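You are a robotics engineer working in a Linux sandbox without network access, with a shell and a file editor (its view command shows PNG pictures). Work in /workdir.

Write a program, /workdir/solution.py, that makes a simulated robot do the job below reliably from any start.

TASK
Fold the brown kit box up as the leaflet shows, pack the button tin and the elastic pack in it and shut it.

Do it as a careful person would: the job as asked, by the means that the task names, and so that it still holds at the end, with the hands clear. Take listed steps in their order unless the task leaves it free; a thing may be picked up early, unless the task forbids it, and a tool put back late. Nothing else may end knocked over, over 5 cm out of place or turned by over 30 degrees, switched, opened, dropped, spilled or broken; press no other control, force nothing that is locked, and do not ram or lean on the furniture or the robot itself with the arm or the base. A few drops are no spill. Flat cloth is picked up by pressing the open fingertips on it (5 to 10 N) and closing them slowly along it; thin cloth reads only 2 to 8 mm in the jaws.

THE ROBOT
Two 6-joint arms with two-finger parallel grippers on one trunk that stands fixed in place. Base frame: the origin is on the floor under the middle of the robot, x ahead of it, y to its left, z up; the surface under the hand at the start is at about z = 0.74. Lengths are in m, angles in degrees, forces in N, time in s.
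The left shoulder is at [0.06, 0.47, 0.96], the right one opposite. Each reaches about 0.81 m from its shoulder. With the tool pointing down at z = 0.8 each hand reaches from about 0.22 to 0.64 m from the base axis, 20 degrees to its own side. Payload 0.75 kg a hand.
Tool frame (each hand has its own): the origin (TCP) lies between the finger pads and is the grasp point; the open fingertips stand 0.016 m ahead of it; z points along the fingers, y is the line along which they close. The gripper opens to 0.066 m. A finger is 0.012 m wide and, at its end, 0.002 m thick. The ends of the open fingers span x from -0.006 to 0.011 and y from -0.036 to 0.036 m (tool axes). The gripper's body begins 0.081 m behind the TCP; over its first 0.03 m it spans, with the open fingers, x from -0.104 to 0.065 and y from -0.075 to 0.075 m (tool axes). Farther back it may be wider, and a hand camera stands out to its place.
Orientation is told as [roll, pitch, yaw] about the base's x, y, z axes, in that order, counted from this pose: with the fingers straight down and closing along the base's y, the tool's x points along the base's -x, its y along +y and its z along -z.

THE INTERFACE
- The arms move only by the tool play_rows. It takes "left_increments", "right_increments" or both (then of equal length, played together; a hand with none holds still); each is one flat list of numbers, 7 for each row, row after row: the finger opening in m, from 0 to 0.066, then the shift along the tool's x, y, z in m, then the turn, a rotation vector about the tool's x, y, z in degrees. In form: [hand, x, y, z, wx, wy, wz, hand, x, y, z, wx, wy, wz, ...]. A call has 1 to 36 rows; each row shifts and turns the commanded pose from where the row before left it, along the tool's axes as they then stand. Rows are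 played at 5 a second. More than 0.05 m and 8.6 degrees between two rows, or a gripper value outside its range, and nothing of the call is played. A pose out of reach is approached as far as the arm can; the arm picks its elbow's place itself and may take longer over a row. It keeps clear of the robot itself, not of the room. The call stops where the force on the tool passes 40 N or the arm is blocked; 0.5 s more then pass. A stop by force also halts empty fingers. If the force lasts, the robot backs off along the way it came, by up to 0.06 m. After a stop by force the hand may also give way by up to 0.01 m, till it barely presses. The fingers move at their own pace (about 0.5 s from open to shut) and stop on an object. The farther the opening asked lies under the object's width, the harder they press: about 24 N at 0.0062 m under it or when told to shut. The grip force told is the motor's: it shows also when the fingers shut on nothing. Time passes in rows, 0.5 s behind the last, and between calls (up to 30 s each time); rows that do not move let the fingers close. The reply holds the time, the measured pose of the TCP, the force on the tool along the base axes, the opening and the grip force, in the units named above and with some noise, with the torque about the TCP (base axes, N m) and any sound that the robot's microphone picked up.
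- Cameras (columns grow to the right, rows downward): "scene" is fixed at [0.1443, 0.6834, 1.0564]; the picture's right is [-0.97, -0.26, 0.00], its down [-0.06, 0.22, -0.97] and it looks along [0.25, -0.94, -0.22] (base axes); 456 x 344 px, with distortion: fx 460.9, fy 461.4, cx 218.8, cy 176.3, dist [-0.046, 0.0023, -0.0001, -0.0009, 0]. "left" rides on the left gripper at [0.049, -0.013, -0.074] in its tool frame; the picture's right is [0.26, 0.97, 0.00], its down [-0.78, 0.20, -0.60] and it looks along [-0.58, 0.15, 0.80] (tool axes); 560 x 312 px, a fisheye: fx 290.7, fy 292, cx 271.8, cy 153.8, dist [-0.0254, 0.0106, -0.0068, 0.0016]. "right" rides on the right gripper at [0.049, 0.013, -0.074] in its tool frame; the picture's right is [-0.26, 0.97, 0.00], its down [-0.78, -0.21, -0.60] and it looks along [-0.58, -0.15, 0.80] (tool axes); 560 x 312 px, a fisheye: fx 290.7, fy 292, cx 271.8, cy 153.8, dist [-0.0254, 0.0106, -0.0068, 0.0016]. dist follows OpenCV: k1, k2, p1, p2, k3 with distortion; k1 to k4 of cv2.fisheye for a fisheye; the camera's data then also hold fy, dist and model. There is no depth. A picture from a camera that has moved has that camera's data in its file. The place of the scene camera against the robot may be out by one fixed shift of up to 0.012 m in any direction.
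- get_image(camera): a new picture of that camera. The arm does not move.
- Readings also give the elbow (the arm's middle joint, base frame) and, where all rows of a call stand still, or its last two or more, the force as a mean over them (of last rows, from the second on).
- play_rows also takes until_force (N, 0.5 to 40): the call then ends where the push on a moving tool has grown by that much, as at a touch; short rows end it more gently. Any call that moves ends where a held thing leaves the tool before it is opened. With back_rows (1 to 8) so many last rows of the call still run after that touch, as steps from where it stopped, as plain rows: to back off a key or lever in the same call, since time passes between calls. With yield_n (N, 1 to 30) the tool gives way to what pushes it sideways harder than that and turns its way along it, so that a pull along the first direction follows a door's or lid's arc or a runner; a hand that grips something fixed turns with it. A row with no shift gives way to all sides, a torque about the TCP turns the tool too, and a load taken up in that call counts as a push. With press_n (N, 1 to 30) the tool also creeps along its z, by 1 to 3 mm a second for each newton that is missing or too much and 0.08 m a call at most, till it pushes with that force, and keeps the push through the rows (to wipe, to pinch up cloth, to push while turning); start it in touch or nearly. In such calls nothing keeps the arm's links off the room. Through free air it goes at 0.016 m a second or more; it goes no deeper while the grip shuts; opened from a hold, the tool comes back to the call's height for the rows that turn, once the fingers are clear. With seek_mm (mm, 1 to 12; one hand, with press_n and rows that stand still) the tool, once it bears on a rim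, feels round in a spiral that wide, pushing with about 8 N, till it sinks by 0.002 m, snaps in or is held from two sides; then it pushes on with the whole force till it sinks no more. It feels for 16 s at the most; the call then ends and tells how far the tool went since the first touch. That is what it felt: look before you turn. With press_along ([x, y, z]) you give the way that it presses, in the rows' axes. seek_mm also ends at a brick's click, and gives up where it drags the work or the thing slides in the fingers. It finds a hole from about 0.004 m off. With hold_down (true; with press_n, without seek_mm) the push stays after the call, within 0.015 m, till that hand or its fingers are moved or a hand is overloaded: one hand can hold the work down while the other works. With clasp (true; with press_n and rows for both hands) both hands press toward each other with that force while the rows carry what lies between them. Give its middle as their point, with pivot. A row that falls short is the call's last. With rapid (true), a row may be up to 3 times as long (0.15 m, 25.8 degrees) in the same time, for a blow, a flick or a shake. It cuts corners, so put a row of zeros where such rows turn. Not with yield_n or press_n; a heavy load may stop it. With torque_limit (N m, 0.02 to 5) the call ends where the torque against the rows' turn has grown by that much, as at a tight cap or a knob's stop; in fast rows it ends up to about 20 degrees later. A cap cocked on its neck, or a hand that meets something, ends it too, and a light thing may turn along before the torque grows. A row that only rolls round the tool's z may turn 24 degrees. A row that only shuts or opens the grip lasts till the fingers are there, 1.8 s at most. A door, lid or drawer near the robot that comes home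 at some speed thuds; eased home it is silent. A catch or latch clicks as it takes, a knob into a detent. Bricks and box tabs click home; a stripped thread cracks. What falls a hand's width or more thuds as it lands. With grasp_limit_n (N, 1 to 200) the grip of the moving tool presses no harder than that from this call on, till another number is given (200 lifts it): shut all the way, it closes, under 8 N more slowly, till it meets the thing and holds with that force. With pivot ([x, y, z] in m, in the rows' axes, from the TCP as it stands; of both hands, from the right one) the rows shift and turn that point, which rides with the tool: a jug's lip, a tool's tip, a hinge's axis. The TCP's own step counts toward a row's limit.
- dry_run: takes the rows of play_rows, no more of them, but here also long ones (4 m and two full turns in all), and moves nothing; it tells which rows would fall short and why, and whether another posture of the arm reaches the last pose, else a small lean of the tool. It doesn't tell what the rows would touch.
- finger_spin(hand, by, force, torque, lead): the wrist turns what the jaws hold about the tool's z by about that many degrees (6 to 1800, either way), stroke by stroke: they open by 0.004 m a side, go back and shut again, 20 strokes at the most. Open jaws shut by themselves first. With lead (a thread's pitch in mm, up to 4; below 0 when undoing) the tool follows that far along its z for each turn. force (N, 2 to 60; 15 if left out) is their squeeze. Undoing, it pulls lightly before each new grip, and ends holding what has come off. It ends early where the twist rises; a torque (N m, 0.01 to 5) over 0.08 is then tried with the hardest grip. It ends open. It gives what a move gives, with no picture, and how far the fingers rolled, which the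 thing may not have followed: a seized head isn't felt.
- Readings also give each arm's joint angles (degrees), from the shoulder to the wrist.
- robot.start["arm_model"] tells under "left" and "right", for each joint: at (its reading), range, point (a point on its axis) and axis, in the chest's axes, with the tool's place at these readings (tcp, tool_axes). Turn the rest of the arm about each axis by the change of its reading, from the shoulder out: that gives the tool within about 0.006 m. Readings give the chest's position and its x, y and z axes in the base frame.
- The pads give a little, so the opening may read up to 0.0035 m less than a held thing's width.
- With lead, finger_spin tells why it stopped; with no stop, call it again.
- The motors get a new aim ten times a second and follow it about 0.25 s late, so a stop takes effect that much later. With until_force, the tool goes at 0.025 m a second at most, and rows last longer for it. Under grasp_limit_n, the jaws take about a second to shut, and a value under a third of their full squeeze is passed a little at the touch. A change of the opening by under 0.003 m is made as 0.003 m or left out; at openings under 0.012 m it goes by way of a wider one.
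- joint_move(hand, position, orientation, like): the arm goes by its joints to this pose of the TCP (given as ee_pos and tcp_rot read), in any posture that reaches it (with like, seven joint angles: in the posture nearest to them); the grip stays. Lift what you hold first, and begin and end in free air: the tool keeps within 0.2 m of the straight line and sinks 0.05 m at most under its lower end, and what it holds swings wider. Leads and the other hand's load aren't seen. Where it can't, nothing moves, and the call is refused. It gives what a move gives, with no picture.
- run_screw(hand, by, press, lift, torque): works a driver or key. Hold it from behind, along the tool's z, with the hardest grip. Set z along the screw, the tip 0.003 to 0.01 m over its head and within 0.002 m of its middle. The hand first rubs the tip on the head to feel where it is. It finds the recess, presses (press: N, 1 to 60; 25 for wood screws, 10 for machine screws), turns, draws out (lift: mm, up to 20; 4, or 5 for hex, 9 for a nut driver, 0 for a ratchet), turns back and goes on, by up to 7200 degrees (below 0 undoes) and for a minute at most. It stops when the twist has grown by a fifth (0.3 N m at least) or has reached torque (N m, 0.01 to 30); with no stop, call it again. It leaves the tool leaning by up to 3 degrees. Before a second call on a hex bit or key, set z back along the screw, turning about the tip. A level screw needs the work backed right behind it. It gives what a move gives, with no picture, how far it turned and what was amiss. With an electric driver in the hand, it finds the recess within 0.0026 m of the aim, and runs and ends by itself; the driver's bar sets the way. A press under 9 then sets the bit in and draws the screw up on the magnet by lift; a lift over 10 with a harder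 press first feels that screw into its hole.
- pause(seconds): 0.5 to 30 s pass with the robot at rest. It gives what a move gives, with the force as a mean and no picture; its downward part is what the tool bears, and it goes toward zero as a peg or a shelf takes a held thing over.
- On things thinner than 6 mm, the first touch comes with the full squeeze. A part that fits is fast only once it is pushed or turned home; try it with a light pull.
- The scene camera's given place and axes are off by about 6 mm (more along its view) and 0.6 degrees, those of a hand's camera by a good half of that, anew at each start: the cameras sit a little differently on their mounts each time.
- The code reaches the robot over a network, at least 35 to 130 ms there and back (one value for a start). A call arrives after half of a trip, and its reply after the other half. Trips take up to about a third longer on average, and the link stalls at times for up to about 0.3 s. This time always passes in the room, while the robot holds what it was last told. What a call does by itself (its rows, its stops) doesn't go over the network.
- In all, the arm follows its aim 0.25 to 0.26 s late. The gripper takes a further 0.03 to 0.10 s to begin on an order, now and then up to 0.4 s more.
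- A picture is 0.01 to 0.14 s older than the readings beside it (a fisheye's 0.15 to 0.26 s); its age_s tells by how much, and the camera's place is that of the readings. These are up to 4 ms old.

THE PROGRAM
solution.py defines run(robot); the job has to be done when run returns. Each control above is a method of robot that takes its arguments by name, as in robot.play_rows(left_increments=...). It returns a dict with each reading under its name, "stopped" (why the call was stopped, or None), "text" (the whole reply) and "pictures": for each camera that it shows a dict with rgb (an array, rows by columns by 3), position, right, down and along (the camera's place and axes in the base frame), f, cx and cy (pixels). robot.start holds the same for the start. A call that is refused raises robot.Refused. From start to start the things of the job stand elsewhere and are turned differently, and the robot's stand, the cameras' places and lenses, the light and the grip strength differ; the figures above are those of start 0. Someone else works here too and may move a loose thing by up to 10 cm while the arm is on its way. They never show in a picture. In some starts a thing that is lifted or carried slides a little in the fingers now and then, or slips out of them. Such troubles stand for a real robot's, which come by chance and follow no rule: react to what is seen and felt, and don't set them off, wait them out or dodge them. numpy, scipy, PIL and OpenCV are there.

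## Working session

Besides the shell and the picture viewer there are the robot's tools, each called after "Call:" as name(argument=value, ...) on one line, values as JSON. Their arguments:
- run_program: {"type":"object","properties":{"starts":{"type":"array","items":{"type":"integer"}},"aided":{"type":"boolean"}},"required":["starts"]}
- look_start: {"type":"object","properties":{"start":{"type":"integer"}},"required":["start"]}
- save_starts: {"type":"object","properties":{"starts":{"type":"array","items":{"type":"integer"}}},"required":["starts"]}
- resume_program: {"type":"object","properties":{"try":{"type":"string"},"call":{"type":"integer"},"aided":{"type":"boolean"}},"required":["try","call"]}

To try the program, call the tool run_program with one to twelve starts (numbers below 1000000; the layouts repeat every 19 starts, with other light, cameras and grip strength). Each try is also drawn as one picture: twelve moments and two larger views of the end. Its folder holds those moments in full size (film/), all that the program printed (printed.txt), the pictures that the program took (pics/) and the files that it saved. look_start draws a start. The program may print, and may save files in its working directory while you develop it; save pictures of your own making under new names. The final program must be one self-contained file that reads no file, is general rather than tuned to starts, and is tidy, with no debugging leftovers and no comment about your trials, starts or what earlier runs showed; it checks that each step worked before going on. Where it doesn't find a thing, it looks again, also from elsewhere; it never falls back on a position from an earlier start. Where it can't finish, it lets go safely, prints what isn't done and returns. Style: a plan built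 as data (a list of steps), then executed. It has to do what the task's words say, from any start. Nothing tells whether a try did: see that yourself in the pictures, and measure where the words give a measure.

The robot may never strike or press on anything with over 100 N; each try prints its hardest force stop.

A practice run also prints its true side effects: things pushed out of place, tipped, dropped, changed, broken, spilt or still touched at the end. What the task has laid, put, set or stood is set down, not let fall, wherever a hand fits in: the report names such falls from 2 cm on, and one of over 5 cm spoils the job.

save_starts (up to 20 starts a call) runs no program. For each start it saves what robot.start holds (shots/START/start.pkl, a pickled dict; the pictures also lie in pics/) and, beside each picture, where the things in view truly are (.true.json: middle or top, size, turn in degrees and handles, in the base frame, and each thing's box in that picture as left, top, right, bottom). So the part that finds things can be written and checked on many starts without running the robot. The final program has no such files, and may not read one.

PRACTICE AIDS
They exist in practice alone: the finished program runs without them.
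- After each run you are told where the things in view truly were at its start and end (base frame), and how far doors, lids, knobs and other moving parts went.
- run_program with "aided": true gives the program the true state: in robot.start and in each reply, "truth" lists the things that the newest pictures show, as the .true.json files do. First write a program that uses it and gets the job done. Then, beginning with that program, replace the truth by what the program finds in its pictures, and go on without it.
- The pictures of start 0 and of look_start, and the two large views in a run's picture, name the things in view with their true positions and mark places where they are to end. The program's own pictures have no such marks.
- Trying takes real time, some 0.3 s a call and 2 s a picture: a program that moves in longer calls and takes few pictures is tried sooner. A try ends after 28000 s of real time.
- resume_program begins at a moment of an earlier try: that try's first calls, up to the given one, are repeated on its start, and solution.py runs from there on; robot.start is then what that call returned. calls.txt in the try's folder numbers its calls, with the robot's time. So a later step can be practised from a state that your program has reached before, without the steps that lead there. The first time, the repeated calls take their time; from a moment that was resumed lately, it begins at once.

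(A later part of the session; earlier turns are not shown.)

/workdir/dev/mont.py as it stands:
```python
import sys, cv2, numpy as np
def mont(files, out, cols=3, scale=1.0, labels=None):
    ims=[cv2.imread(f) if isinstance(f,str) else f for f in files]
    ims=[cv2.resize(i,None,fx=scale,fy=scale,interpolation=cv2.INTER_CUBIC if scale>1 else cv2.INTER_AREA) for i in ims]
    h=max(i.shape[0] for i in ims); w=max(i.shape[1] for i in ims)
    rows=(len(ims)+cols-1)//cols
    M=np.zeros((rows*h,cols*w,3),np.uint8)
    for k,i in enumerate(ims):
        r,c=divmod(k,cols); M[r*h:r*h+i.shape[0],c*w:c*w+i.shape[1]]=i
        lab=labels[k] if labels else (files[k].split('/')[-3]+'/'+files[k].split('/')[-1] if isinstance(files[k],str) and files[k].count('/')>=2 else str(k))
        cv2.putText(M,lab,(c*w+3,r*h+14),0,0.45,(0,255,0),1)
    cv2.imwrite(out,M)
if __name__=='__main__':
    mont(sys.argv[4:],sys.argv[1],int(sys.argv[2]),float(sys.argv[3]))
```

View /workdir/v/b.png

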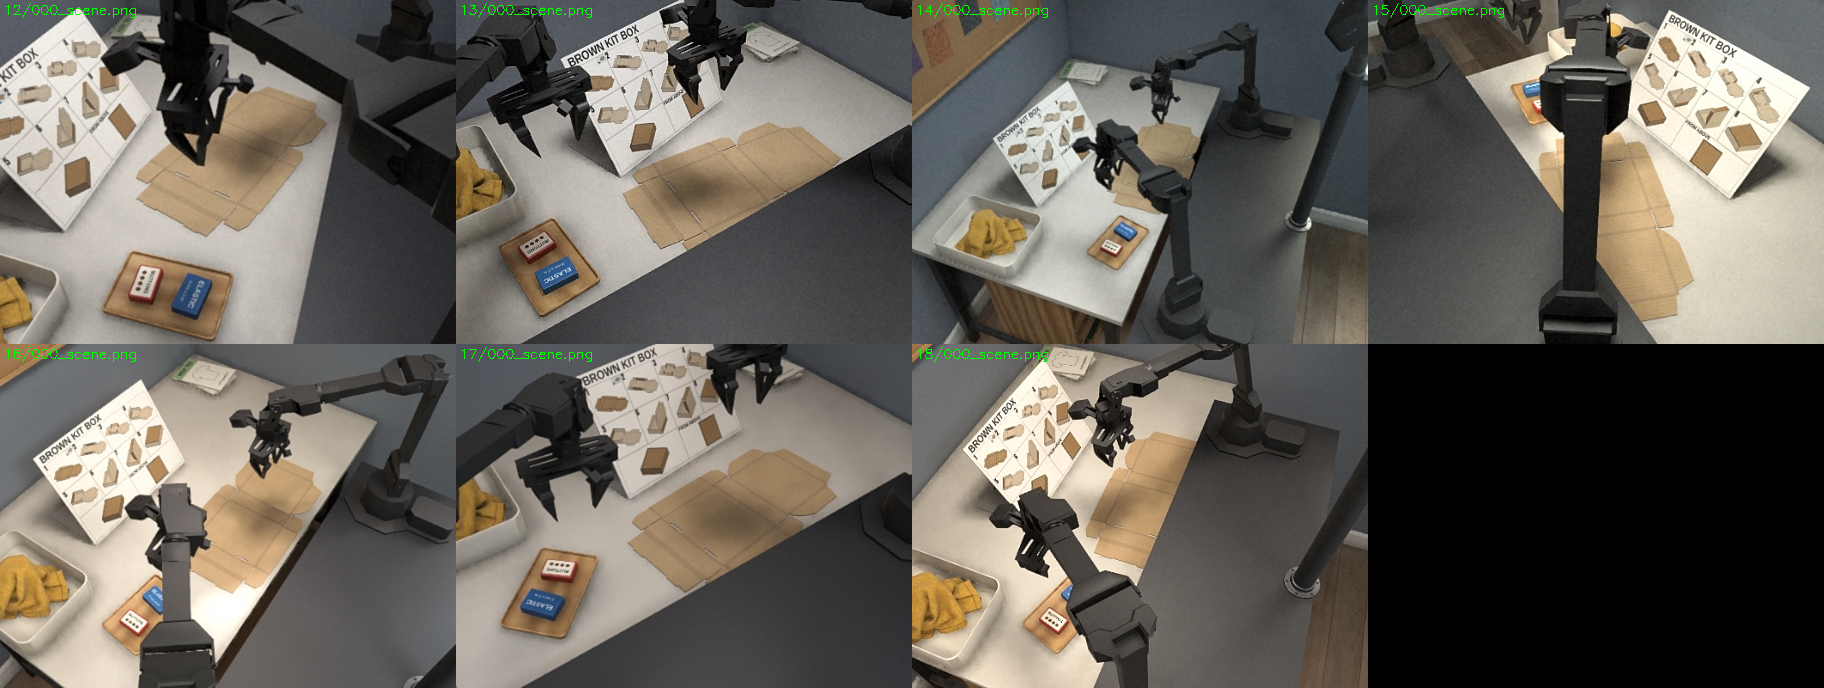

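View /workdir/v/c.png

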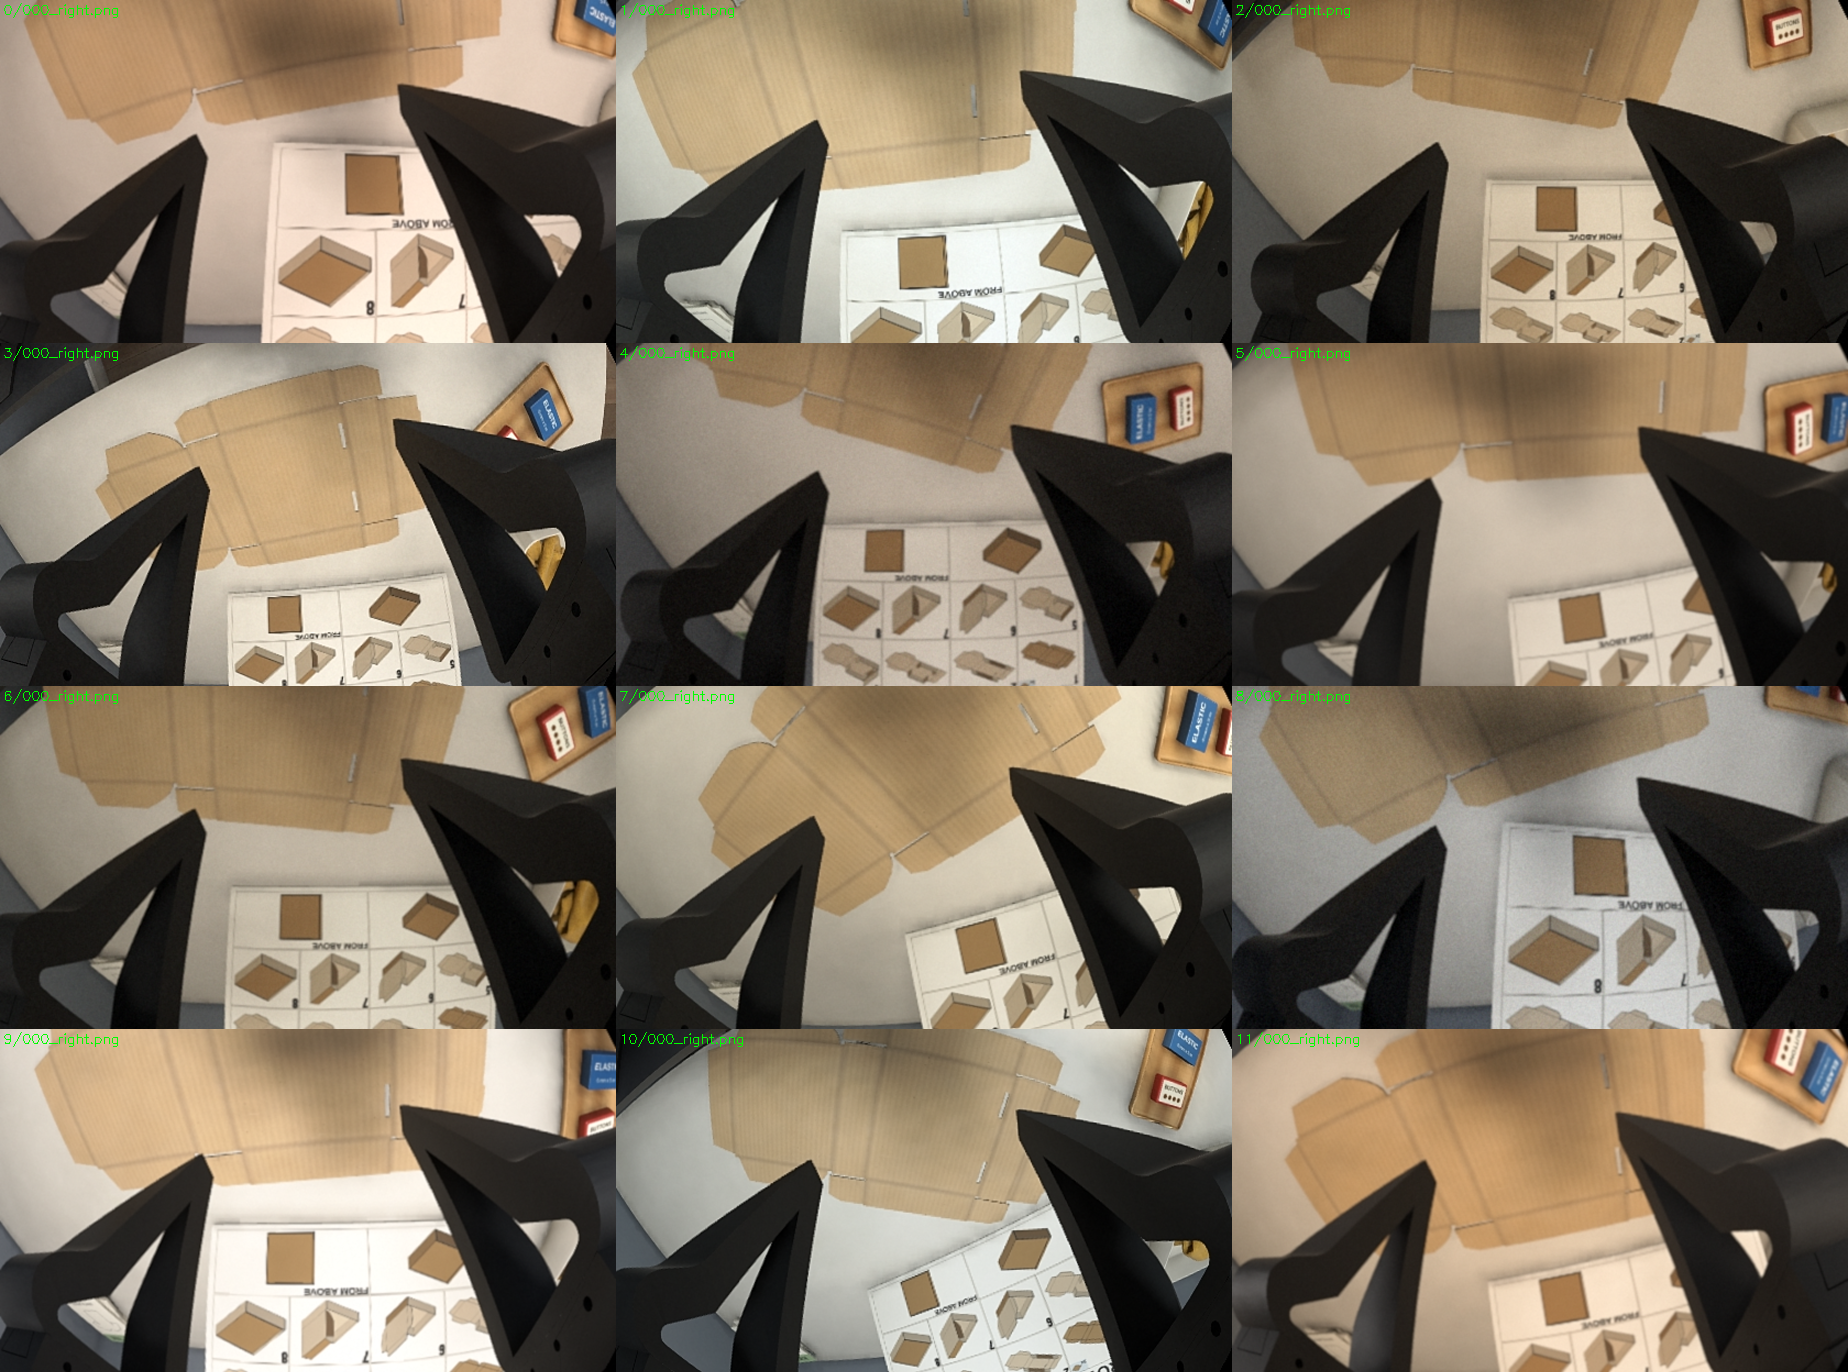

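```bash
cd /workdir; cat > dev/base0.py <<'EOF'
import numpy as np, cv2, pickle, json
from scipy.spatial.transform import Rotation as Rot
np.set_printoptions(precision=4, suppress=True, linewidth=200)
R0 = np.diag([-1., 1., -1.])
def rpy(r, p, y): return Rot.from_euler('xyz', [r, p, y], degrees=True).as_matrix() @ R0
def to_rpy(R): return Rot.from_matrix(R @ R0).as_euler('xyz', degrees=True)
class Arm:
    def __init__(s, robot, name):
        s.robot, s.name = robot, name
        s.read(robot.start); s.p, s.R = s.mp.copy(), s.mR.copy(); s.g = robot.start[name+'_opening']
    def read(s, r):
        s.last = r
        s.mp = np.array(r[s.name+'_ee_pos']); s.mR = rpy(*r[s.name+'_tcp_rot']); s.f = np.array(r[s.name+'_ft_force'])
    def rows(s, p, R, g=None, step=0.04, ang=8, n=1):
        p = np.array(p, float); g = s.g if g is None else g
        rv = Rot.from_matrix(s.R.T @ R).as_rotvec()
        n = max(n, int(np.ceil(np.linalg.norm(p - s.p) / step)), int(np.ceil(np.degrees(np.linalg.norm(rv)) / ang)))
        out = []; dR = Rot.from_rotvec(rv / n).as_matrix(); d = (p - s.p) / n; Rc = s.R
        for i in range(n):
            out.append([g, *(Rc.T @ d), *np.degrees(rv / n)]); Rc = Rc @ dR
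        s.p, s.R, s.g = p, R, g
        return out
    def go(s, p, R=None, g=None, step=0.04, ang=8, n=1, **kw):
        rows = s.rows(p, s.R if R is None else R, g, step, ang, n)
        for i in range(0, len(rows), 36):
            r = s.robot.play_rows(**{s.name+'_increments': [float(x) for row in rows[i:i+36] for x in row]}, **kw)
            s.read(r)
        print(s.name, 'cmd', s.p, to_rpy(s.R).round(1), 'got', s.mp, to_rpy(s.mR).round(1), 'f', s.f, r['stopped'], 't', r['clock'])
        return r
EOF
cat dev/base0.py > solution.py; cat >> solution.py <<'EOF'
def run(robot):
    L, Rr = Arm(robot,'left'), Arm(robot,'right')
    print([t for t in robot.start['truth'] if 'leaflet' in t['name']] if isinstance(robot.start['truth'],list) else robot.start['truth'])
    r=L.go([0.3,0.25,1.05], rpy(0,0,0))
    print(r['text']); print(r.keys(), r['pictures'].keys())
    pics=[]
    def pic(c):
        r=robot.get_image(camera=c); pics.append(r); return r
    for p,R in [([0.35,-0.2,1.05],rpy(0,20,0)),([0.35,-0.3,0.95],rpy(0,20,0)),([0.35,-0.1,0.95],rpy(0,20,0)),
                ([0.45,-0.12,0.97],rpy(0,-30,0)),([0.50,-0.05,0.99],rpy(0,-35,0)),([0.50,-0.14,0.99],rpy(0,-35,0)),([0.50,-0.23,0.99],rpy(0,-35,0)),([0.50,-0.30,0.99],rpy(0,-35,0))]:
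        Rr.go(p,R); r=pic('right')
    print(r['text']); print(r.keys()); print(r['truth'])
    pickle.dump(pics,open('pics1.pkl','wb'))
EOF
```

```text
(no output)
```

Call:
run_program(starts=[18], aided=true)

```text
start 18: the program ran to its end; ended at 12 s after 17 calls; force stops 0; side effects: none; picture: runs/002_start18/film.png
truly, at the start (base frame, m): brown kit box middle [0.258, -0.14, 0.741], turned -178.0 degrees; button tin middle [0.351, 0.284, 0.755], turned 166.0 degrees; brown kit box inside top [0.258, -0.141, 0.743], turned -178.0 degrees; elastic pack middle [0.326, 0.204, 0.755], turned 157.0 degrees; notions tray middle [0.338, 0.244, 0.746], turned 162.0 degrees; brown kit box left side middle [0.379, -0.136, 0.741], turned to 0.0 degrees (shut 90.0, open 0.0); brown kit box left front ear middle [0.375, -0.024, 0.741], turned to -0.0 degrees (shut 90.0, open 0.0); brown kit box front wall middle [0.254, -0.028, 0.741], turned to -0.0 degrees (shut 90.0, open 0.0); brown kit box wall top middle [0.253, -0.001, 0.741], turned to -0.0 degrees (shut 90.0, open 0.0); brown kit box left back ear middle [0.382, -0.247, 0.741], turned to 0.0 degrees (shut 90.0, open 0.0); brown kit box inner wall middle [0.252, 0.027, 0.741], turned to -0.0 degrees (shut 90.0, open 0.0); brown kit box back wall middle [0.261, -0.251, 0.741], turned to -0.0 degrees (shut 90.0, open 0.0); kit box leaflet middle [0.639, -0.174, 0.873], turned -92.0 degrees; brown kit box left lid wing middle [0.375, -0.357, 0.741], turned to 0.0 degrees (shut 90.0, open 0.0); brown kit box lid middle [0.264, -0.357, 0.741], turned to 0.0 degrees (shut 90.0, open 0.0); yellow t-shirt middle [0.659, 0.365, 0.776], its own corners (two of the hem, then the upper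 outer ends) [[0.655, 0.444, 0.745], [0.663, 0.372, 0.745], [0.561, 0.316, 0.745], [0.736, 0.42, 0.745]], the middle of its top edge [0.636, 0.281, 0.749], 21% lying open
truly, at the end (base frame, m): brown kit box middle [0.258, -0.14, 0.741], turned -178.0 degrees; button tin middle [0.351, 0.284, 0.755], turned 166.0 degrees; brown kit box inside top [0.258, -0.141, 0.743], turned -178.0 degrees; elastic pack middle [0.326, 0.204, 0.755], turned 157.0 degrees; kit box leaflet middle [0.639, -0.174, 0.873], turned -92.0 degrees; brown kit box left back ear middle [0.382, -0.247, 0.741], turned to 0.0 degrees (shut 90.0, open 0.0); brown kit box left lid wing middle [0.375, -0.357, 0.741], turned to 0.0 degrees (shut 90.0, open 0.0); notions tray middle [0.338, 0.244, 0.746], turned 162.0 degrees; brown kit box left side middle [0.379, -0.136, 0.741], turned to 0.0 degrees (shut 90.0, open 0.0); brown kit box lid middle [0.264, -0.357, 0.741], turned to 0.0 degrees (shut 90.0, open 0.0); brown kit box back wall middle [0.261, -0.251, 0.741], turned to -0.0 degrees (shut 90.0, open 0.0); brown kit box lid flap middle [0.267, -0.458, 0.741], turned to 0.0 degrees (shut 90.0, open 0.0); brown kit box inner wall middle [0.252, 0.027, 0.741], turned to -0.0 degrees (shut 90.0, open 0.0); brown kit box left front ear middle [0.375, -0.024, 0.741], turned to -0.0 degrees (shut 90.0, open 0.0); brown kit box wall top middle [0.253, -0.001, 0.741], turned to -0.0 degrees (shut 90.0, open 0.0); brown kit box front wall middle [0.254, -0.028, 0.741], turned to -0.0 degrees (shut 90.0, open 0.0)
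truly, parts that move: brown kit box left side turns from 90 (shut) to 0 (open) degrees: 0 at the start, 0 to 0 on the way, 0 at the end; brown kit box left front ear turns from 90 (shut) to 0 (open) degrees: -0 at the start, -0 to -0 on the way, -0 at the end; brown kit box front wall turns from 90 (shut) to 0 (open) degrees: -0 at the start, -0 to -0 on the way, -0 at the end; brown kit box wall top turns from 90 (shut) to 0 (open) degrees: -0 at the start, -0 to -0 on the way, -0 at the end; brown kit box left back ear turns from 90 (shut) to 0 (open) degrees: 0 at the start, 0 to 0 on the way, 0 at the end; brown kit box inner wall turns from 90 (shut) to 0 (open) degrees: -0 at the start, -0 to -0 on the way, -0 at the end; brown kit box back wall turns from 90 (shut) to 0 (open) degrees: -0 at the start, -0 to -0 on the way, -0 at the end; brown kit box left lid wing turns from 90 (shut) to 0 (open) degrees: 0 at the start, 0 to 0 on the way, 0 at the end
78.0}, {'name': 'elastic pack', 'centre': [0.326, 0.204, 0.755], 'size': [0.07, 0.046, 0.02], 'yaw': 157.0, 'tilt': 0, 'foot_top_z': [0.745, 0.765]}, {'name': 'kit box leaflet', 'centre': [0.639, -0.174, 0.873], 'size': [0.42, 0.193, 0.265], 'yaw': -92.0, 'tilt': 0, 'foot_top_z': [0.74, 1.005]}, {'name': 'brown kit box left back ear', 'centre': [0.382, -0.247, 0.741], 'handles': [[0.373, -0.268, 0.741]], 'moves': 'turns', 'axis': [-1.0, -0.03, 0.0], 'pivot': [0.382, -0.219, 0.741], 'now': 0.0, 'shut_open': [90.0, 0.0]}, {'name': 'brown kit box left lid wing', 'centre': [0.375, -0.357, 0.741], 'handles': [[0.39, -0.367, 0.741]], 'moves': 'turns', 'axis': [0.03, -1.0, 0.0], 'pivot': [0.356, -0.354, 0.741], 'now': 0.0, 'shut_open': [90.0, 0.0]}, {'name': 'notions tray', 'centre': [0.338, 0.244, 0.746], 'size': [0.13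, 0.2, 0.012], 'yaw': 162.0, 'tilt': 0, 'foot_top_z': [0.74, 0.752]}, {'name': 'brown kit box left side', 'centre': [0.379, -0.136, 0.741], 'moves': 'turns', 'axis': [0.03, -1.0, 0.0], 'pivot': [0.354, -0.137, 0.741], 'now': 0.0, 'shut_open': [90.0, 0.0]}, {'name': 'brown kit box lid', 'centre': [0.264, -0.357, 0.741], 'moves': 'turns', 'axis': [-1.0, -0.03, 0.0], 'pivot': [0.262, -0.275, 0.741], 'now': 0.0, 'shut_open': [90.0, 0.0]}, {'name': 'brown kit box back wall', 'centre': [0.261, -0.251, 0.741], 'moves': 'turns', 'axis': [-1.0, -0.03, 0.0], 'pivot': [0.26, -0.226, 0.741], 'now': -0.0, 'shut_open': [90.0, 0.0]}, {'name': 'brown kit box lid flap', 'centre': [0.267, -0.458, 0.741], 'handles': [[0.268, -0.471, 0.741]], 'moves': 'turns', 'axis': [-1.0, -0.03, 0.0], 'pivot': [0.267, -0.438, 0.741], 'now': 0.0, 'shut_open': [90.0, 0.0]}, {'name': 'brown kit box inner wall', 'centre': [0.252, 0.027, 0.741], 'handles': [[0.252, 0.043, 0.741]], 'moves': 'turns', 'axis': [1.0, 0.03, 0.0], 'pivot': [0.253, 0.003, 0.741], 'now': -0.0, 'shut_open': [90.0, 0.0]}, {'name': 'brown kit box left front ear', 'centre': [0.375, -0.024, 0.741], 'handles': [[0.364, -0.001, 0.741]], 'moves': 'turns', 'axis': [1.0, 0.03, 0.0], 'pivot': [0.377, -0.053, 0.741], 'now': -0.0, 'shut_open': [90.0, 0.0]}, {'name': 'brown kit box wall top', 'centre': [0.253, -0.001, 0.741], 'moves': 'turns', 'axis': [1.0, 0.03, 0.0], 'pivot': [0.253, -0.004, 0.741], 'now': -0.0, 'shut_open': [90.0, 0.0]}, {'name': 'brown kit box front wall', 'centre': [0.254, -0.028, 0.741], 'moves': 'turns', 'axis': [1.0, 0.03, 0.0], 'pivot': [0.255, -0.053, 0.741], 'now': -0.0, 'shut_open': [90.0, 0.0]}]
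```

```bash
cd /workdir; ls runs runs/002_start18 runs/002_start18/*/; cut -c1-400 runs/002_start18/printed.txt | head -60; cat runs/002_start18/calls.txt | cut -c1-200 | head -8; python3 dev/mont.py v/a.png 3 1.15 runs/002_start18/pics/*right.png
```

```text
runs:
002_start18

runs/002_start18:
calls.txt
film
film.png
pics
pics1.pkl
printed.txt
solution.py

runs/002_start18/film/:
00_0s.png
01_0s.png
02_5s.png
03_5s.png
04_5s.png
05_5s.png
06_11s.png
07_11s.png
08_11s.png
09_11s.png
10_12s.png
11_12s.png

runs/002_start18/pics/:
000_left.json
000_left.png
000_right.json
000_right.png
000_scene.json
000_scene.png
003_right.json
003_right.png
005_right.json
005_right.png
008_right.json
008_right.png
010_right.json
010_right.png
012_right.json
012_right.png
014_right.json
014_right.png
017_right.json
017_right.png
019_right.json
019_right.png
[{'name': 'kit box leaflet', 'centre': [0.639, -0.174, 0.873], 'size': [0.42, 0.193, 0.265], 'yaw': -92.0, 'tilt': 0, 'foot_top_z': [0.74, 1.005]}]
left cmd [0.3  0.25 1.05] [0. 0. 0.] got [0.3039 0.2518 1.0483] [ 0.  -0.2  0. ] f [ 5.9 -3.7  0.7] None t 1.0
clock: 1.0
left_ee_pos: [0.3039, 0.2518, 1.0483]
left_tcp_rot: [0.0, -0.2, 0.0]
left_ft_force: [5.9, -3.7, 0.7]
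left_moment: [-0.06, -0.04, -0.14]
left_opening: 0.066
left_gripper_force: 0.1
left_joint angles: [41.9, -6.1, 0.0, 99.3, -0.1, 86.7, 41.9]
left_elbow: [0.0799, 0.452, 1.2651]
right_ee_pos: [0.3362, -0.1062, 0.9909]
right_tcp_rot: [-1.0, 0.7, 0.3]
right_ft_force: [2.4, 2.3, 0.3]
right_moment: [-0.06, 0.11, 0.02]
right_opening: 0.066
right_gripper_force: 0.0
right_joint angles: [52.8, 20.9, 0.0, 74.5, 0.0, 85.9, 52.4]
right_elbow: [0.158, -0.3399, 1.2193]
left joints allow a turn about the tool's z of: [210.0, -130.0]
chest position: [0.0001, 0.0002, 0.96]
chest axes: [[1.0, 0.0, 0.0], [0.0, 1.0, 0.0], [0.0, 0.0, 1.0]]
dict_keys(['stopped', 'text', 'clock', 'left_ee_pos', 'left_tcp_rot', 'left_ft_force', 'left_moment', 'left_opening', 'left_gripper_force', 'left_joint angles', 'left_elbow', 'right_ee_pos', 'right_tcp_rot', 'right_ft_force', 'right_moment', 'right_opening', 'right_gripper_force', 'right_joint angles', 'right_elbow', "left joints allow a turn about the tool's z of", 'chest position', 'chest axes',
right cmd [ 0.35 -0.2   1.05] [ 0. 20.  0.] got [ 0.3525 -0.1999  1.0422] [-0.8 20.5 -0.8] f [ 0.4 -0.4 -3.6] None t 2.1
right cmd [ 0.35 -0.3   0.95] [ 0. 20.  0.] got [ 0.3505 -0.2979  0.9492] [ 0.3 20.4 -0.2] f [8.3 5.1 0. ] None t 3.5
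right cmd [ 0.35 -0.1   0.95] [ 0. 20.  0.] got [ 0.3515 -0.1055  0.9518] [ 0.1 19.9  0.4] f [-9.  -9.1 -1.7] None t 5.2
right cmd [ 0.45 -0.12  0.97] [  0. -30.   0.] got [ 0.4527 -0.1226  0.9649] [ -0.3 -29.   -0.3] f [ 9.5  8.5 -0.2] None t 7.2
right cmd [ 0.5  -0.05  0.99] [  0. -35.   0.] got [ 0.5006 -0.0557  0.9912] [  0.2 -34.2  -0.7] f [ -8.5 -12.   -2.9] None t 8.4
right cmd [ 0.5  -0.14  0.99] [  0. -35.   0.] got [ 0.4997 -0.1379  0.9817] [  0.1 -34.2  -0.5] f [9.2 9.4 0.2] None t 9.6
right cmd [ 0.5  -0.23  0.99] [  0. -35.   0.] got [ 0.5004 -0.2275  0.9841] [  0.3 -34.3  -0.6] f [ 7.7  7.1 -0.4] None t 10.8
right cmd [ 0.5  -0.3   0.99] [  0. -35.   0.] got [ 0.5009 -0.2982  0.9857] [  0.6 -34.3  -0.7] f [ 8.7  5.7 -0.7] None t 11.8
taken
dict_keys(['stopped', 'text', 'taken', 'truth', 'pictures'])
[{'name': 'brown kit box', 'centre': [0.258, -0.14, 0.741], 'size': [0.193, 0.173, 0.003], 'yaw': -178.0, 'tilt': 0, 'foot_top_z': [0.74, 0.743]}, {'name': 'button tin', 'centre': [0.351, 0.284, 0.755], 'size': [0.066, 0.044, 0.02], 'yaw': 166.0, 'tilt': 0, 'foot_top_z': [0.745, 0.765]}, {'name': 'brown kit box inside', 'top': [0.258, -0.141, 0.743], 'size': [0.166, 0.136], 'yaw': -178.0}, {'name'
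1 1.0 s play_rows
2 2.1 s play_rows
3 2.2 s get_image
4 3.5 s play_rows
5 3.6 s get_image
6 5.2 s play_rows
7 5.2 s get_image
8 7.2 s play_rows
```

View /workdir/v/a.png

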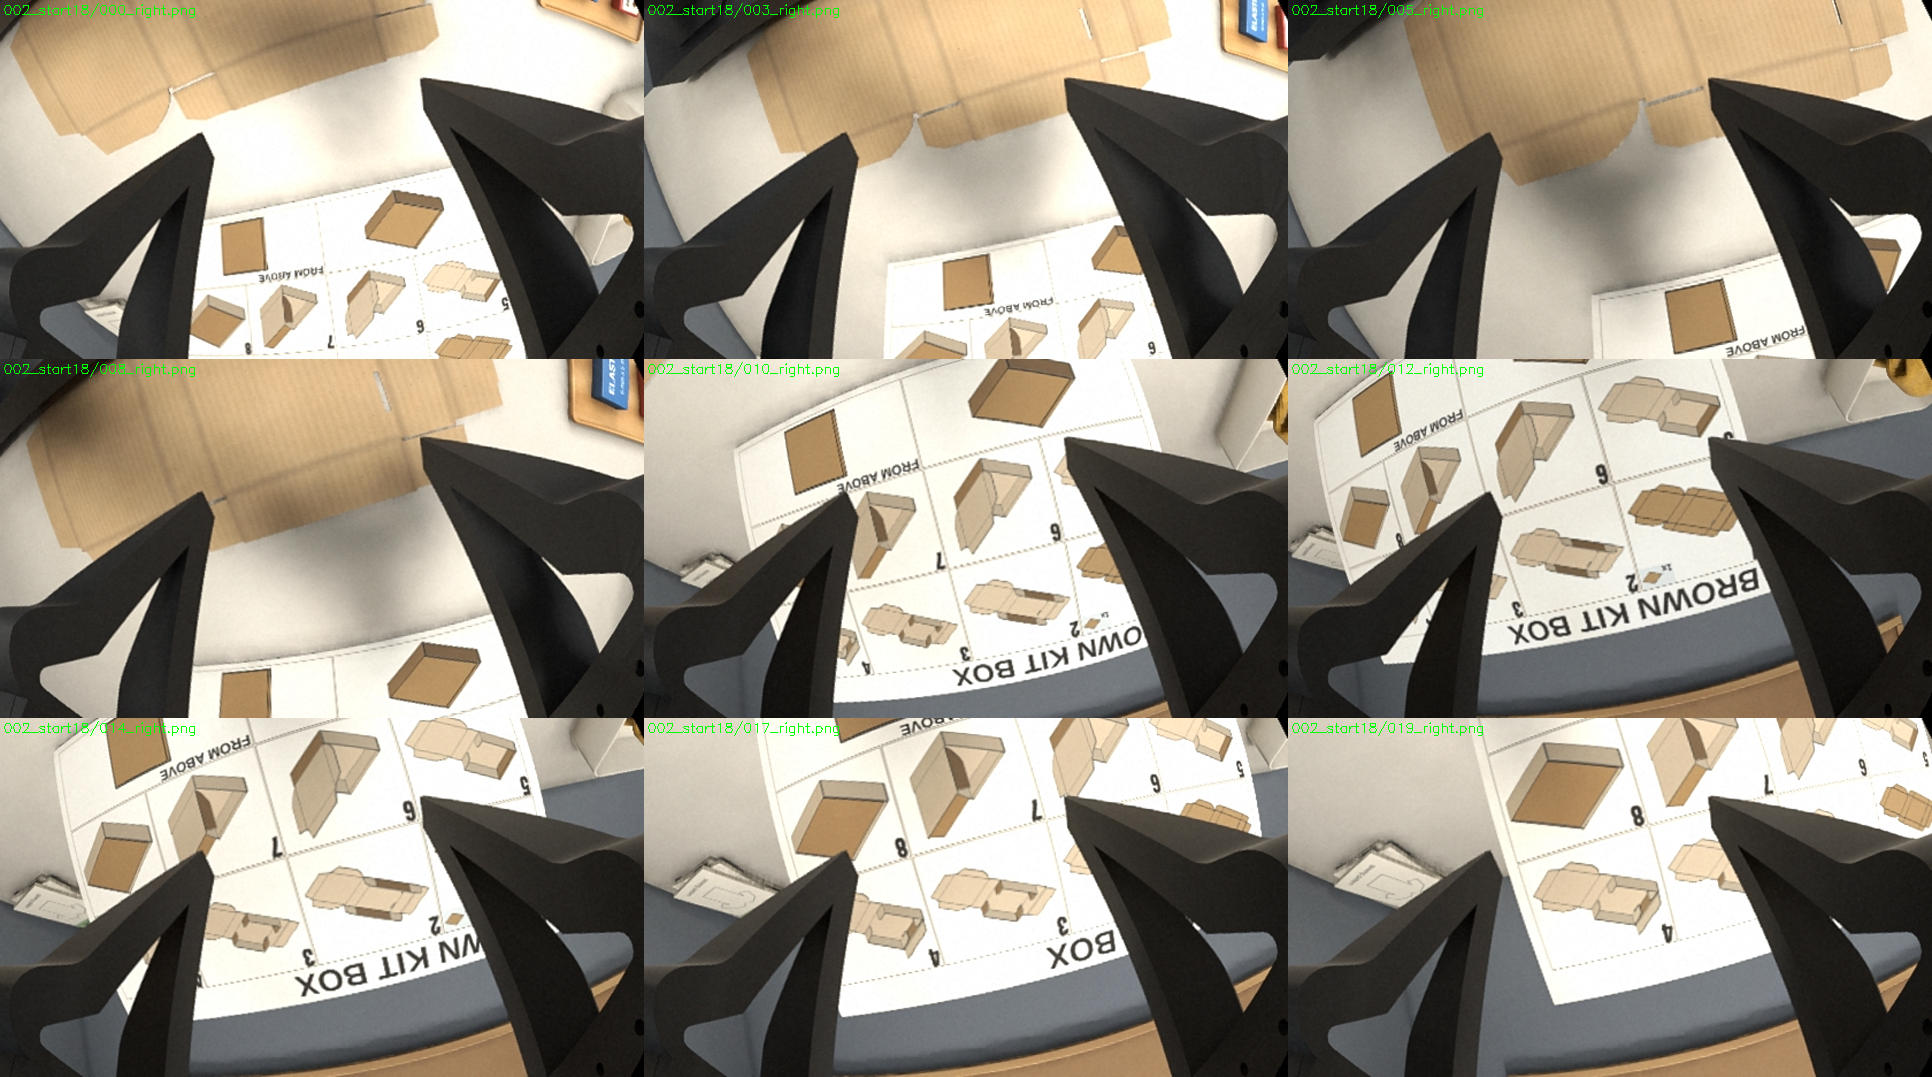

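```bash
cd /workdir; python3 - <<'EOF'
import cv2,sys
sys.path.insert(0,'dev')
from mont import mont
P='runs/002_start18/pics/%s_right.png'
def c(n,x,y): 
    i=cv2.imread(P%n); x=int(x/1.15); y=int(y/1.15)
    i=cv2.copyMakeBorder(i,70,70,70,70,cv2.BORDER_CONSTANT)
    return cv2.rotate(i[y+70-55:y+70+55,x:x+140],cv2.ROTATE_180)
mont([c('012',1690-1288,510-359),c('014',365,895-718),c('017',990-644,895-718),c('019',1600-1288,895-718),c('012',1660-1288,410-359),c('014',335,780-718),c('017',945-644,785-718),c('019',1565-1288,785-718)],'v/a.png',4,3.3,list('12345678'))
EOF
```

```text
(no output)
```

View /workdir/v/a.png

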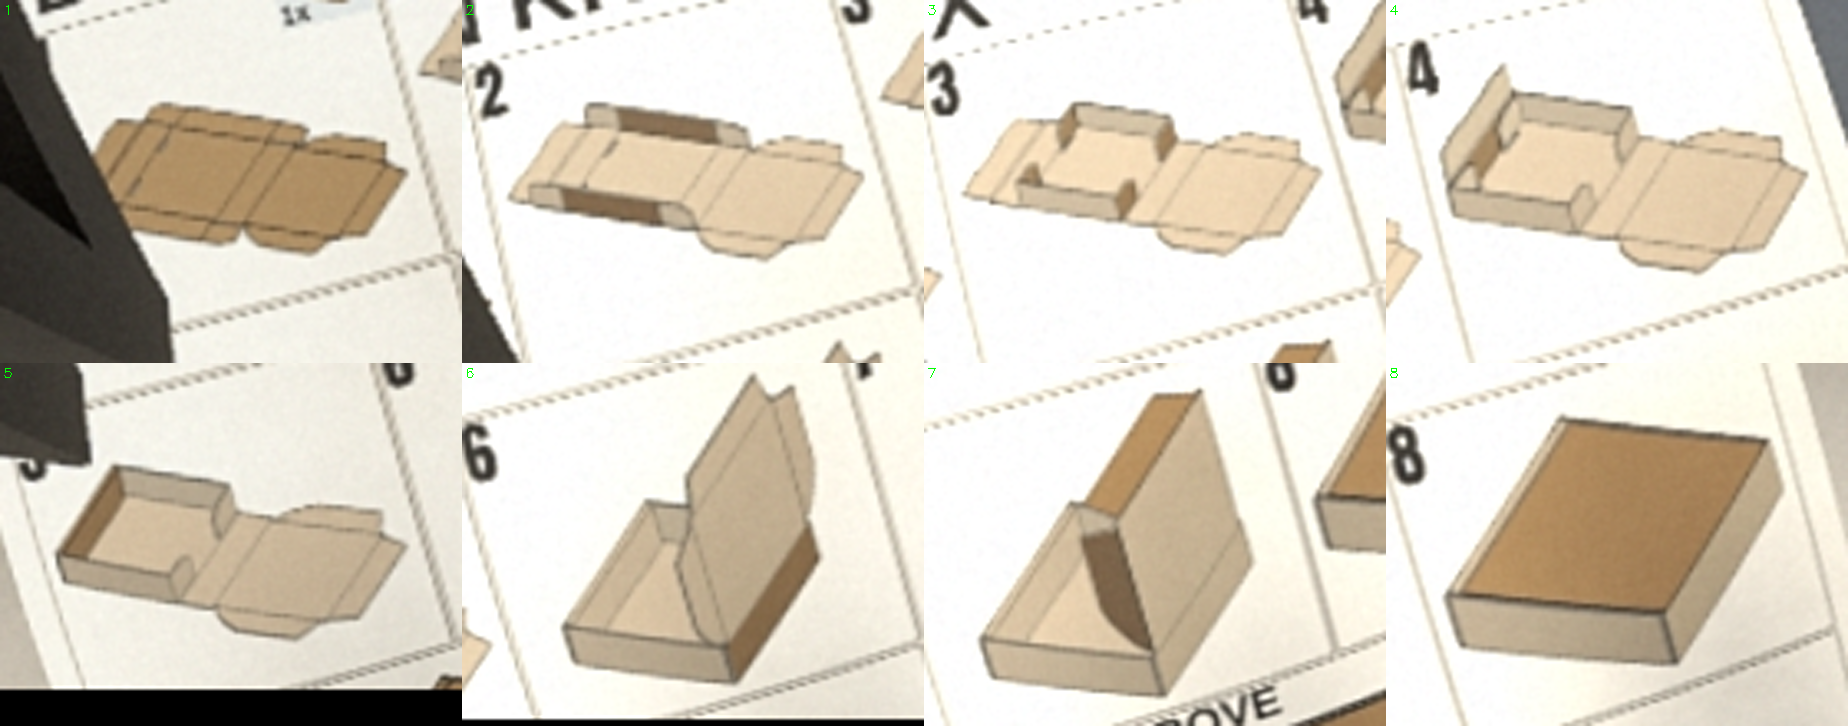

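```bash
cd /workdir
python3 - <<'EOF'
import json,glob,numpy as np
acc={}
import pickle
rs=pickle.load(open('runs/002_start18/pics1.pkl','rb'))
sets=[json.load(open(f))['things'] for f in sorted(glob.glob('shots/*/pics/000_scene.true.json'))]+[rs[-1]['truth']]
for th in sets:
    d={x['name']:x for x in th}
    b=d['brown kit box']; 
    # yaw from pivots
    a=np.array(d['brown kit box front wall']['centre'])-np.array(d['brown kit box lid' if 'brown kit box lid' in d else 'brown kit box back wall']['centre'])
    v=a[:2]/np.linalg.norm(a[:2]); u=np.array([v[1],-v[0]])
    for n,x in d.items():
        if 'pivot' in x:
            f=lambda p:[(np.array(p[:2])-b['centre'][:2])@u,(np.array(p[:2])-b['centre'][:2])@v]
            acc.setdefault(n,[]).append(f(x['pivot'])+f(x['centre'])+(f(x['handles'][0]) if 'handles' in x else [0,0]))
for n,v in acc.items(): print(n[14:].ljust(16),len(v),(np.mean(v,0)*1000).round(1))
EOF
cat dev/base0.py > solution.py; cat >> solution.py <<'EOF'
def run(robot):
    L, Rr = Arm(robot,'left'), Arm(robot,'right')
    pics=[]
    def pic(c):
        robot.pause(seconds=0.5)
        r=robot.get_image(camera=c); pics.append((c,r['pictures'][c],L.last,Rr.last)); return r
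    L.go([0.3,0.3,1.05], rpy(0,0,0),g=0.0)
    for p,R in [([0.36,-0.2,1.10],rpy(0,35,0)),([0.33,-0.12,1.0],rpy(0,40,0)),([0.33,-0.3,1.0],rpy(0,40,0)),([0.33,0.02,0.88],rpy(0,40,0)),([0.44,0.02,0.88],rpy(0,40,0)),([0.44,-0.15,0.88],rpy(0,40,0)),([0.44,-0.32,0.88],rpy(0,40,0)),([0.33,-0.32,0.88],rpy(0,40,0)),([0.33,-0.15,0.88],rpy(0,40,0))]:
        Rr.go(p,R); r=pic('right')
    Rr.go([0.38,-0.05,0.98],rpy(60,0,0))
    Rr.go([0.38,-0.05,0.98],rpy(90,0,0)@Rot.from_euler('z',90,degrees=True).as_matrix())
    for g,yaw in [(0.066,0),(0.066,90),(0.0,90),(0.0,0),(0,-45)]:
        L.go([0.38,0.08,0.9], rpy(0,0,yaw),g=g,n=4); pic('right'); pic('left')
    pickle.dump(pics,open('pics1.pkl','wb'))
    print('.'*3000)
EOF
```

```text
left side        20 [ 9.640e+01 -1.000e-01  1.212e+02  1.000e-01  0.000e+00  0.000e+00]
back wall        20 [-0.000e+00 -8.660e+01 -1.000e-01 -1.112e+02  0.000e+00  0.000e+00]
front wall       20 [ -0.   86.7  -0.2 111.4   0.    0. ]
left back ear    19 [ 121.8  -83.1  121.  -110.8  111.1 -131.8]
left front ear   17 [121.8  83.3 121.  112.5 111.1 135.3]
wall top         20 [-0.000e+00  1.357e+02 -1.000e-01  1.390e+02  0.000e+00  0.000e+00]
right side       18 [-9.650e+01  1.000e-01 -1.212e+02  0.000e+00  0.000e+00  0.000e+00]
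inner wall       18 [-1.000e-01  1.425e+02 -1.000e-01  1.666e+02 -0.000e+00  1.828e+02]
right back ear   18 [-121.9  -83.2 -121.  -110.9 -117.  -131.7]
right front ear  16 [-121.7   83.2 -120.9  112.5 -116.8  135.3]
lid              17 [-0.000e+00 -1.354e+02 -2.000e-01 -2.173e+02  0.000e+00  0.000e+00]
right lid wing   6 [ -92.1 -217.4 -111.4 -220.5 -125.  -231.9]
left lid wing    5 [  91.5 -217.1  110.4 -220.5  124.5 -231.4]
lid flap         1 [-1.000e-01 -2.981e+02 -7.000e-01 -3.181e+02 -1.000e-01 -3.312e+02]
```

Call:
run_program(starts=[3])

```text
start 3: the program ran to its end; ended at 56 s after 55 calls; force stops 0; side effects: none; picture: runs/003_start3/film.png
truly, at the start (base frame, m): brown kit box middle [0.449, -0.103, 0.741], turned -180.0 degrees; button tin middle [0.456, 0.234, 0.755], turned 40.0 degrees; brown kit box inside top [0.449, -0.104, 0.743], turned -180.0 degrees; elastic pack middle [0.407, 0.302, 0.755], turned 31.0 degrees; brown kit box right side middle [0.328, -0.103, 0.741], turned to 0.0 degrees (shut 90.0, open 0.0); brown kit box right front ear middle [0.328, 0.01, 0.741], turned to -0.0 degrees (shut 90.0, open 0.0); notions tray middle [0.432, 0.268, 0.746], turned 36.0 degrees; brown kit box inner wall middle [0.449, 0.064, 0.741], turned to -0.0 degrees (shut 90.0, open 0.0); brown kit box wall top middle [0.449, 0.036, 0.741], turned to -0.0 degrees (shut 90.0, open 0.0); brown kit box right back ear middle [0.328, -0.214, 0.741], turned to 0.0 degrees (shut 90.0, open 0.0); brown kit box front wall middle [0.449, 0.009, 0.741], turned to -0.0 degrees (shut 90.0, open 0.0); brown kit box back wall middle [0.449, -0.214, 0.741], turned to -0.0 degrees (shut 90.0, open 0.0); brown kit box right lid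 wing middle [0.338, -0.323, 0.741], turned to 0.0 degrees (shut 90.0, open 0.0); brown kit box left front ear middle [0.57, 0.01, 0.741], turned to -0.0 degrees (shut 90.0, open 0.0); brown kit box left side middle [0.57, -0.103, 0.741], turned to 0.0 degrees (shut 90.0, open 0.0)
truly, at the end (base frame, m): brown kit box middle [0.449, -0.103, 0.741], turned -180.0 degrees; button tin middle [0.456, 0.234, 0.755], turned 40.0 degrees; brown kit box inside top [0.449, -0.104, 0.743], turned -180.0 degrees; elastic pack middle [0.407, 0.302, 0.755], turned 31.0 degrees; brown kit box inner wall middle [0.449, 0.064, 0.741], turned to -0.0 degrees (shut 90.0, open 0.0); brown kit box wall top middle [0.449, 0.036, 0.741], turned to -0.0 degrees (shut 90.0, open 0.0); brown kit box right front ear middle [0.328, 0.01, 0.741], turned to -0.0 degrees (shut 90.0, open 0.0); brown kit box front wall middle [0.449, 0.009, 0.741], turned to -0.0 degrees (shut 90.0, open 0.0); brown kit box right side middle [0.328, -0.103, 0.741], turned to 0.0 degrees (shut 90.0, open 0.0); notions tray middle [0.432, 0.268, 0.746], turned 36.0 degrees; brown kit box left front ear middle [0.57, 0.01, 0.741], turned to -0.0 degrees (shut 90.0, open 0.0); brown kit box right back ear middle [0.328, -0.214, 0.741], turned to 0.0 degrees (shut 90.0, open 0.0); brown kit box left side middle [0.57, -0.103, 0.741], turned to 0.0 degrees (shut 90.0, open 0.0); brown kit box back wall middle [0.449, -0.214, 0.741], turned to -0.0 degrees (shut 90.0, open 0.0); brown kit box right lid wing middle [0.338, -0.323, 0.741], turned to 0.0 degrees (shut 90.0, open 0.0); brown kit box left back ear middle [0.57, -0.213, 0.741], turned to 0.0 degrees (shut 90.0, open 0.0)
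truly, parts that move: brown kit box right side turns from 90 (shut) to 0 (open) degrees: 0 at the start, 0 to 0 on the way, 0 at the end; brown kit box right front ear turns from 90 (shut) to 0 (open) degrees: -0 at the start, -0 to -0 on the way, -0 at the end; brown kit box inner wall turns from 90 (shut) to 0 (open) degrees: -0 at the start, -0 to -0 on the way, -0 at the end; brown kit box wall top turns from 90 (shut) to 0 (open) degrees: -0 at the start, -0 to -0 on the way, -0 at the end; brown kit box right back ear turns from 90 (shut) to 0 (open) degrees: 0 at the start, 0 to 0 on the way, 0 at the end; brown kit box front wall turns from 90 (shut) to 0 (open) degrees: -0 at the start, -0 to -0 on the way, -0 at the end; brown kit box back wall turns from 90 (shut) to 0 (open) degrees: -0 at the start, -0 to -0 on the way, -0 at the end; brown kit box right lid wing turns from 90 (shut) to 0 (open) degrees: 0 at the start, 0 to 0 on the way, 0 at the end
...........................................................................................................................................................................................................................................................................................................................................................................................................................................................................................................................................................................................................................................................................................................................................................................................................................................................................................................................................................................................................................................................................................................................................................................................................................................................................................................................................................................................................................................................................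........................................................................................................................................................................................................................................................................................................................................................................................................................................................................................................................................................................................................................................................................................................................................................................................................................................................................................................................................................................................................................................................................................................................
```

```bash
cd /workdir; python3 dev/mont.py v/a.png 4 0.85 $(ls runs/003_start3/pics/*.png | tail -n +4)
```

```text
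(no output)
```

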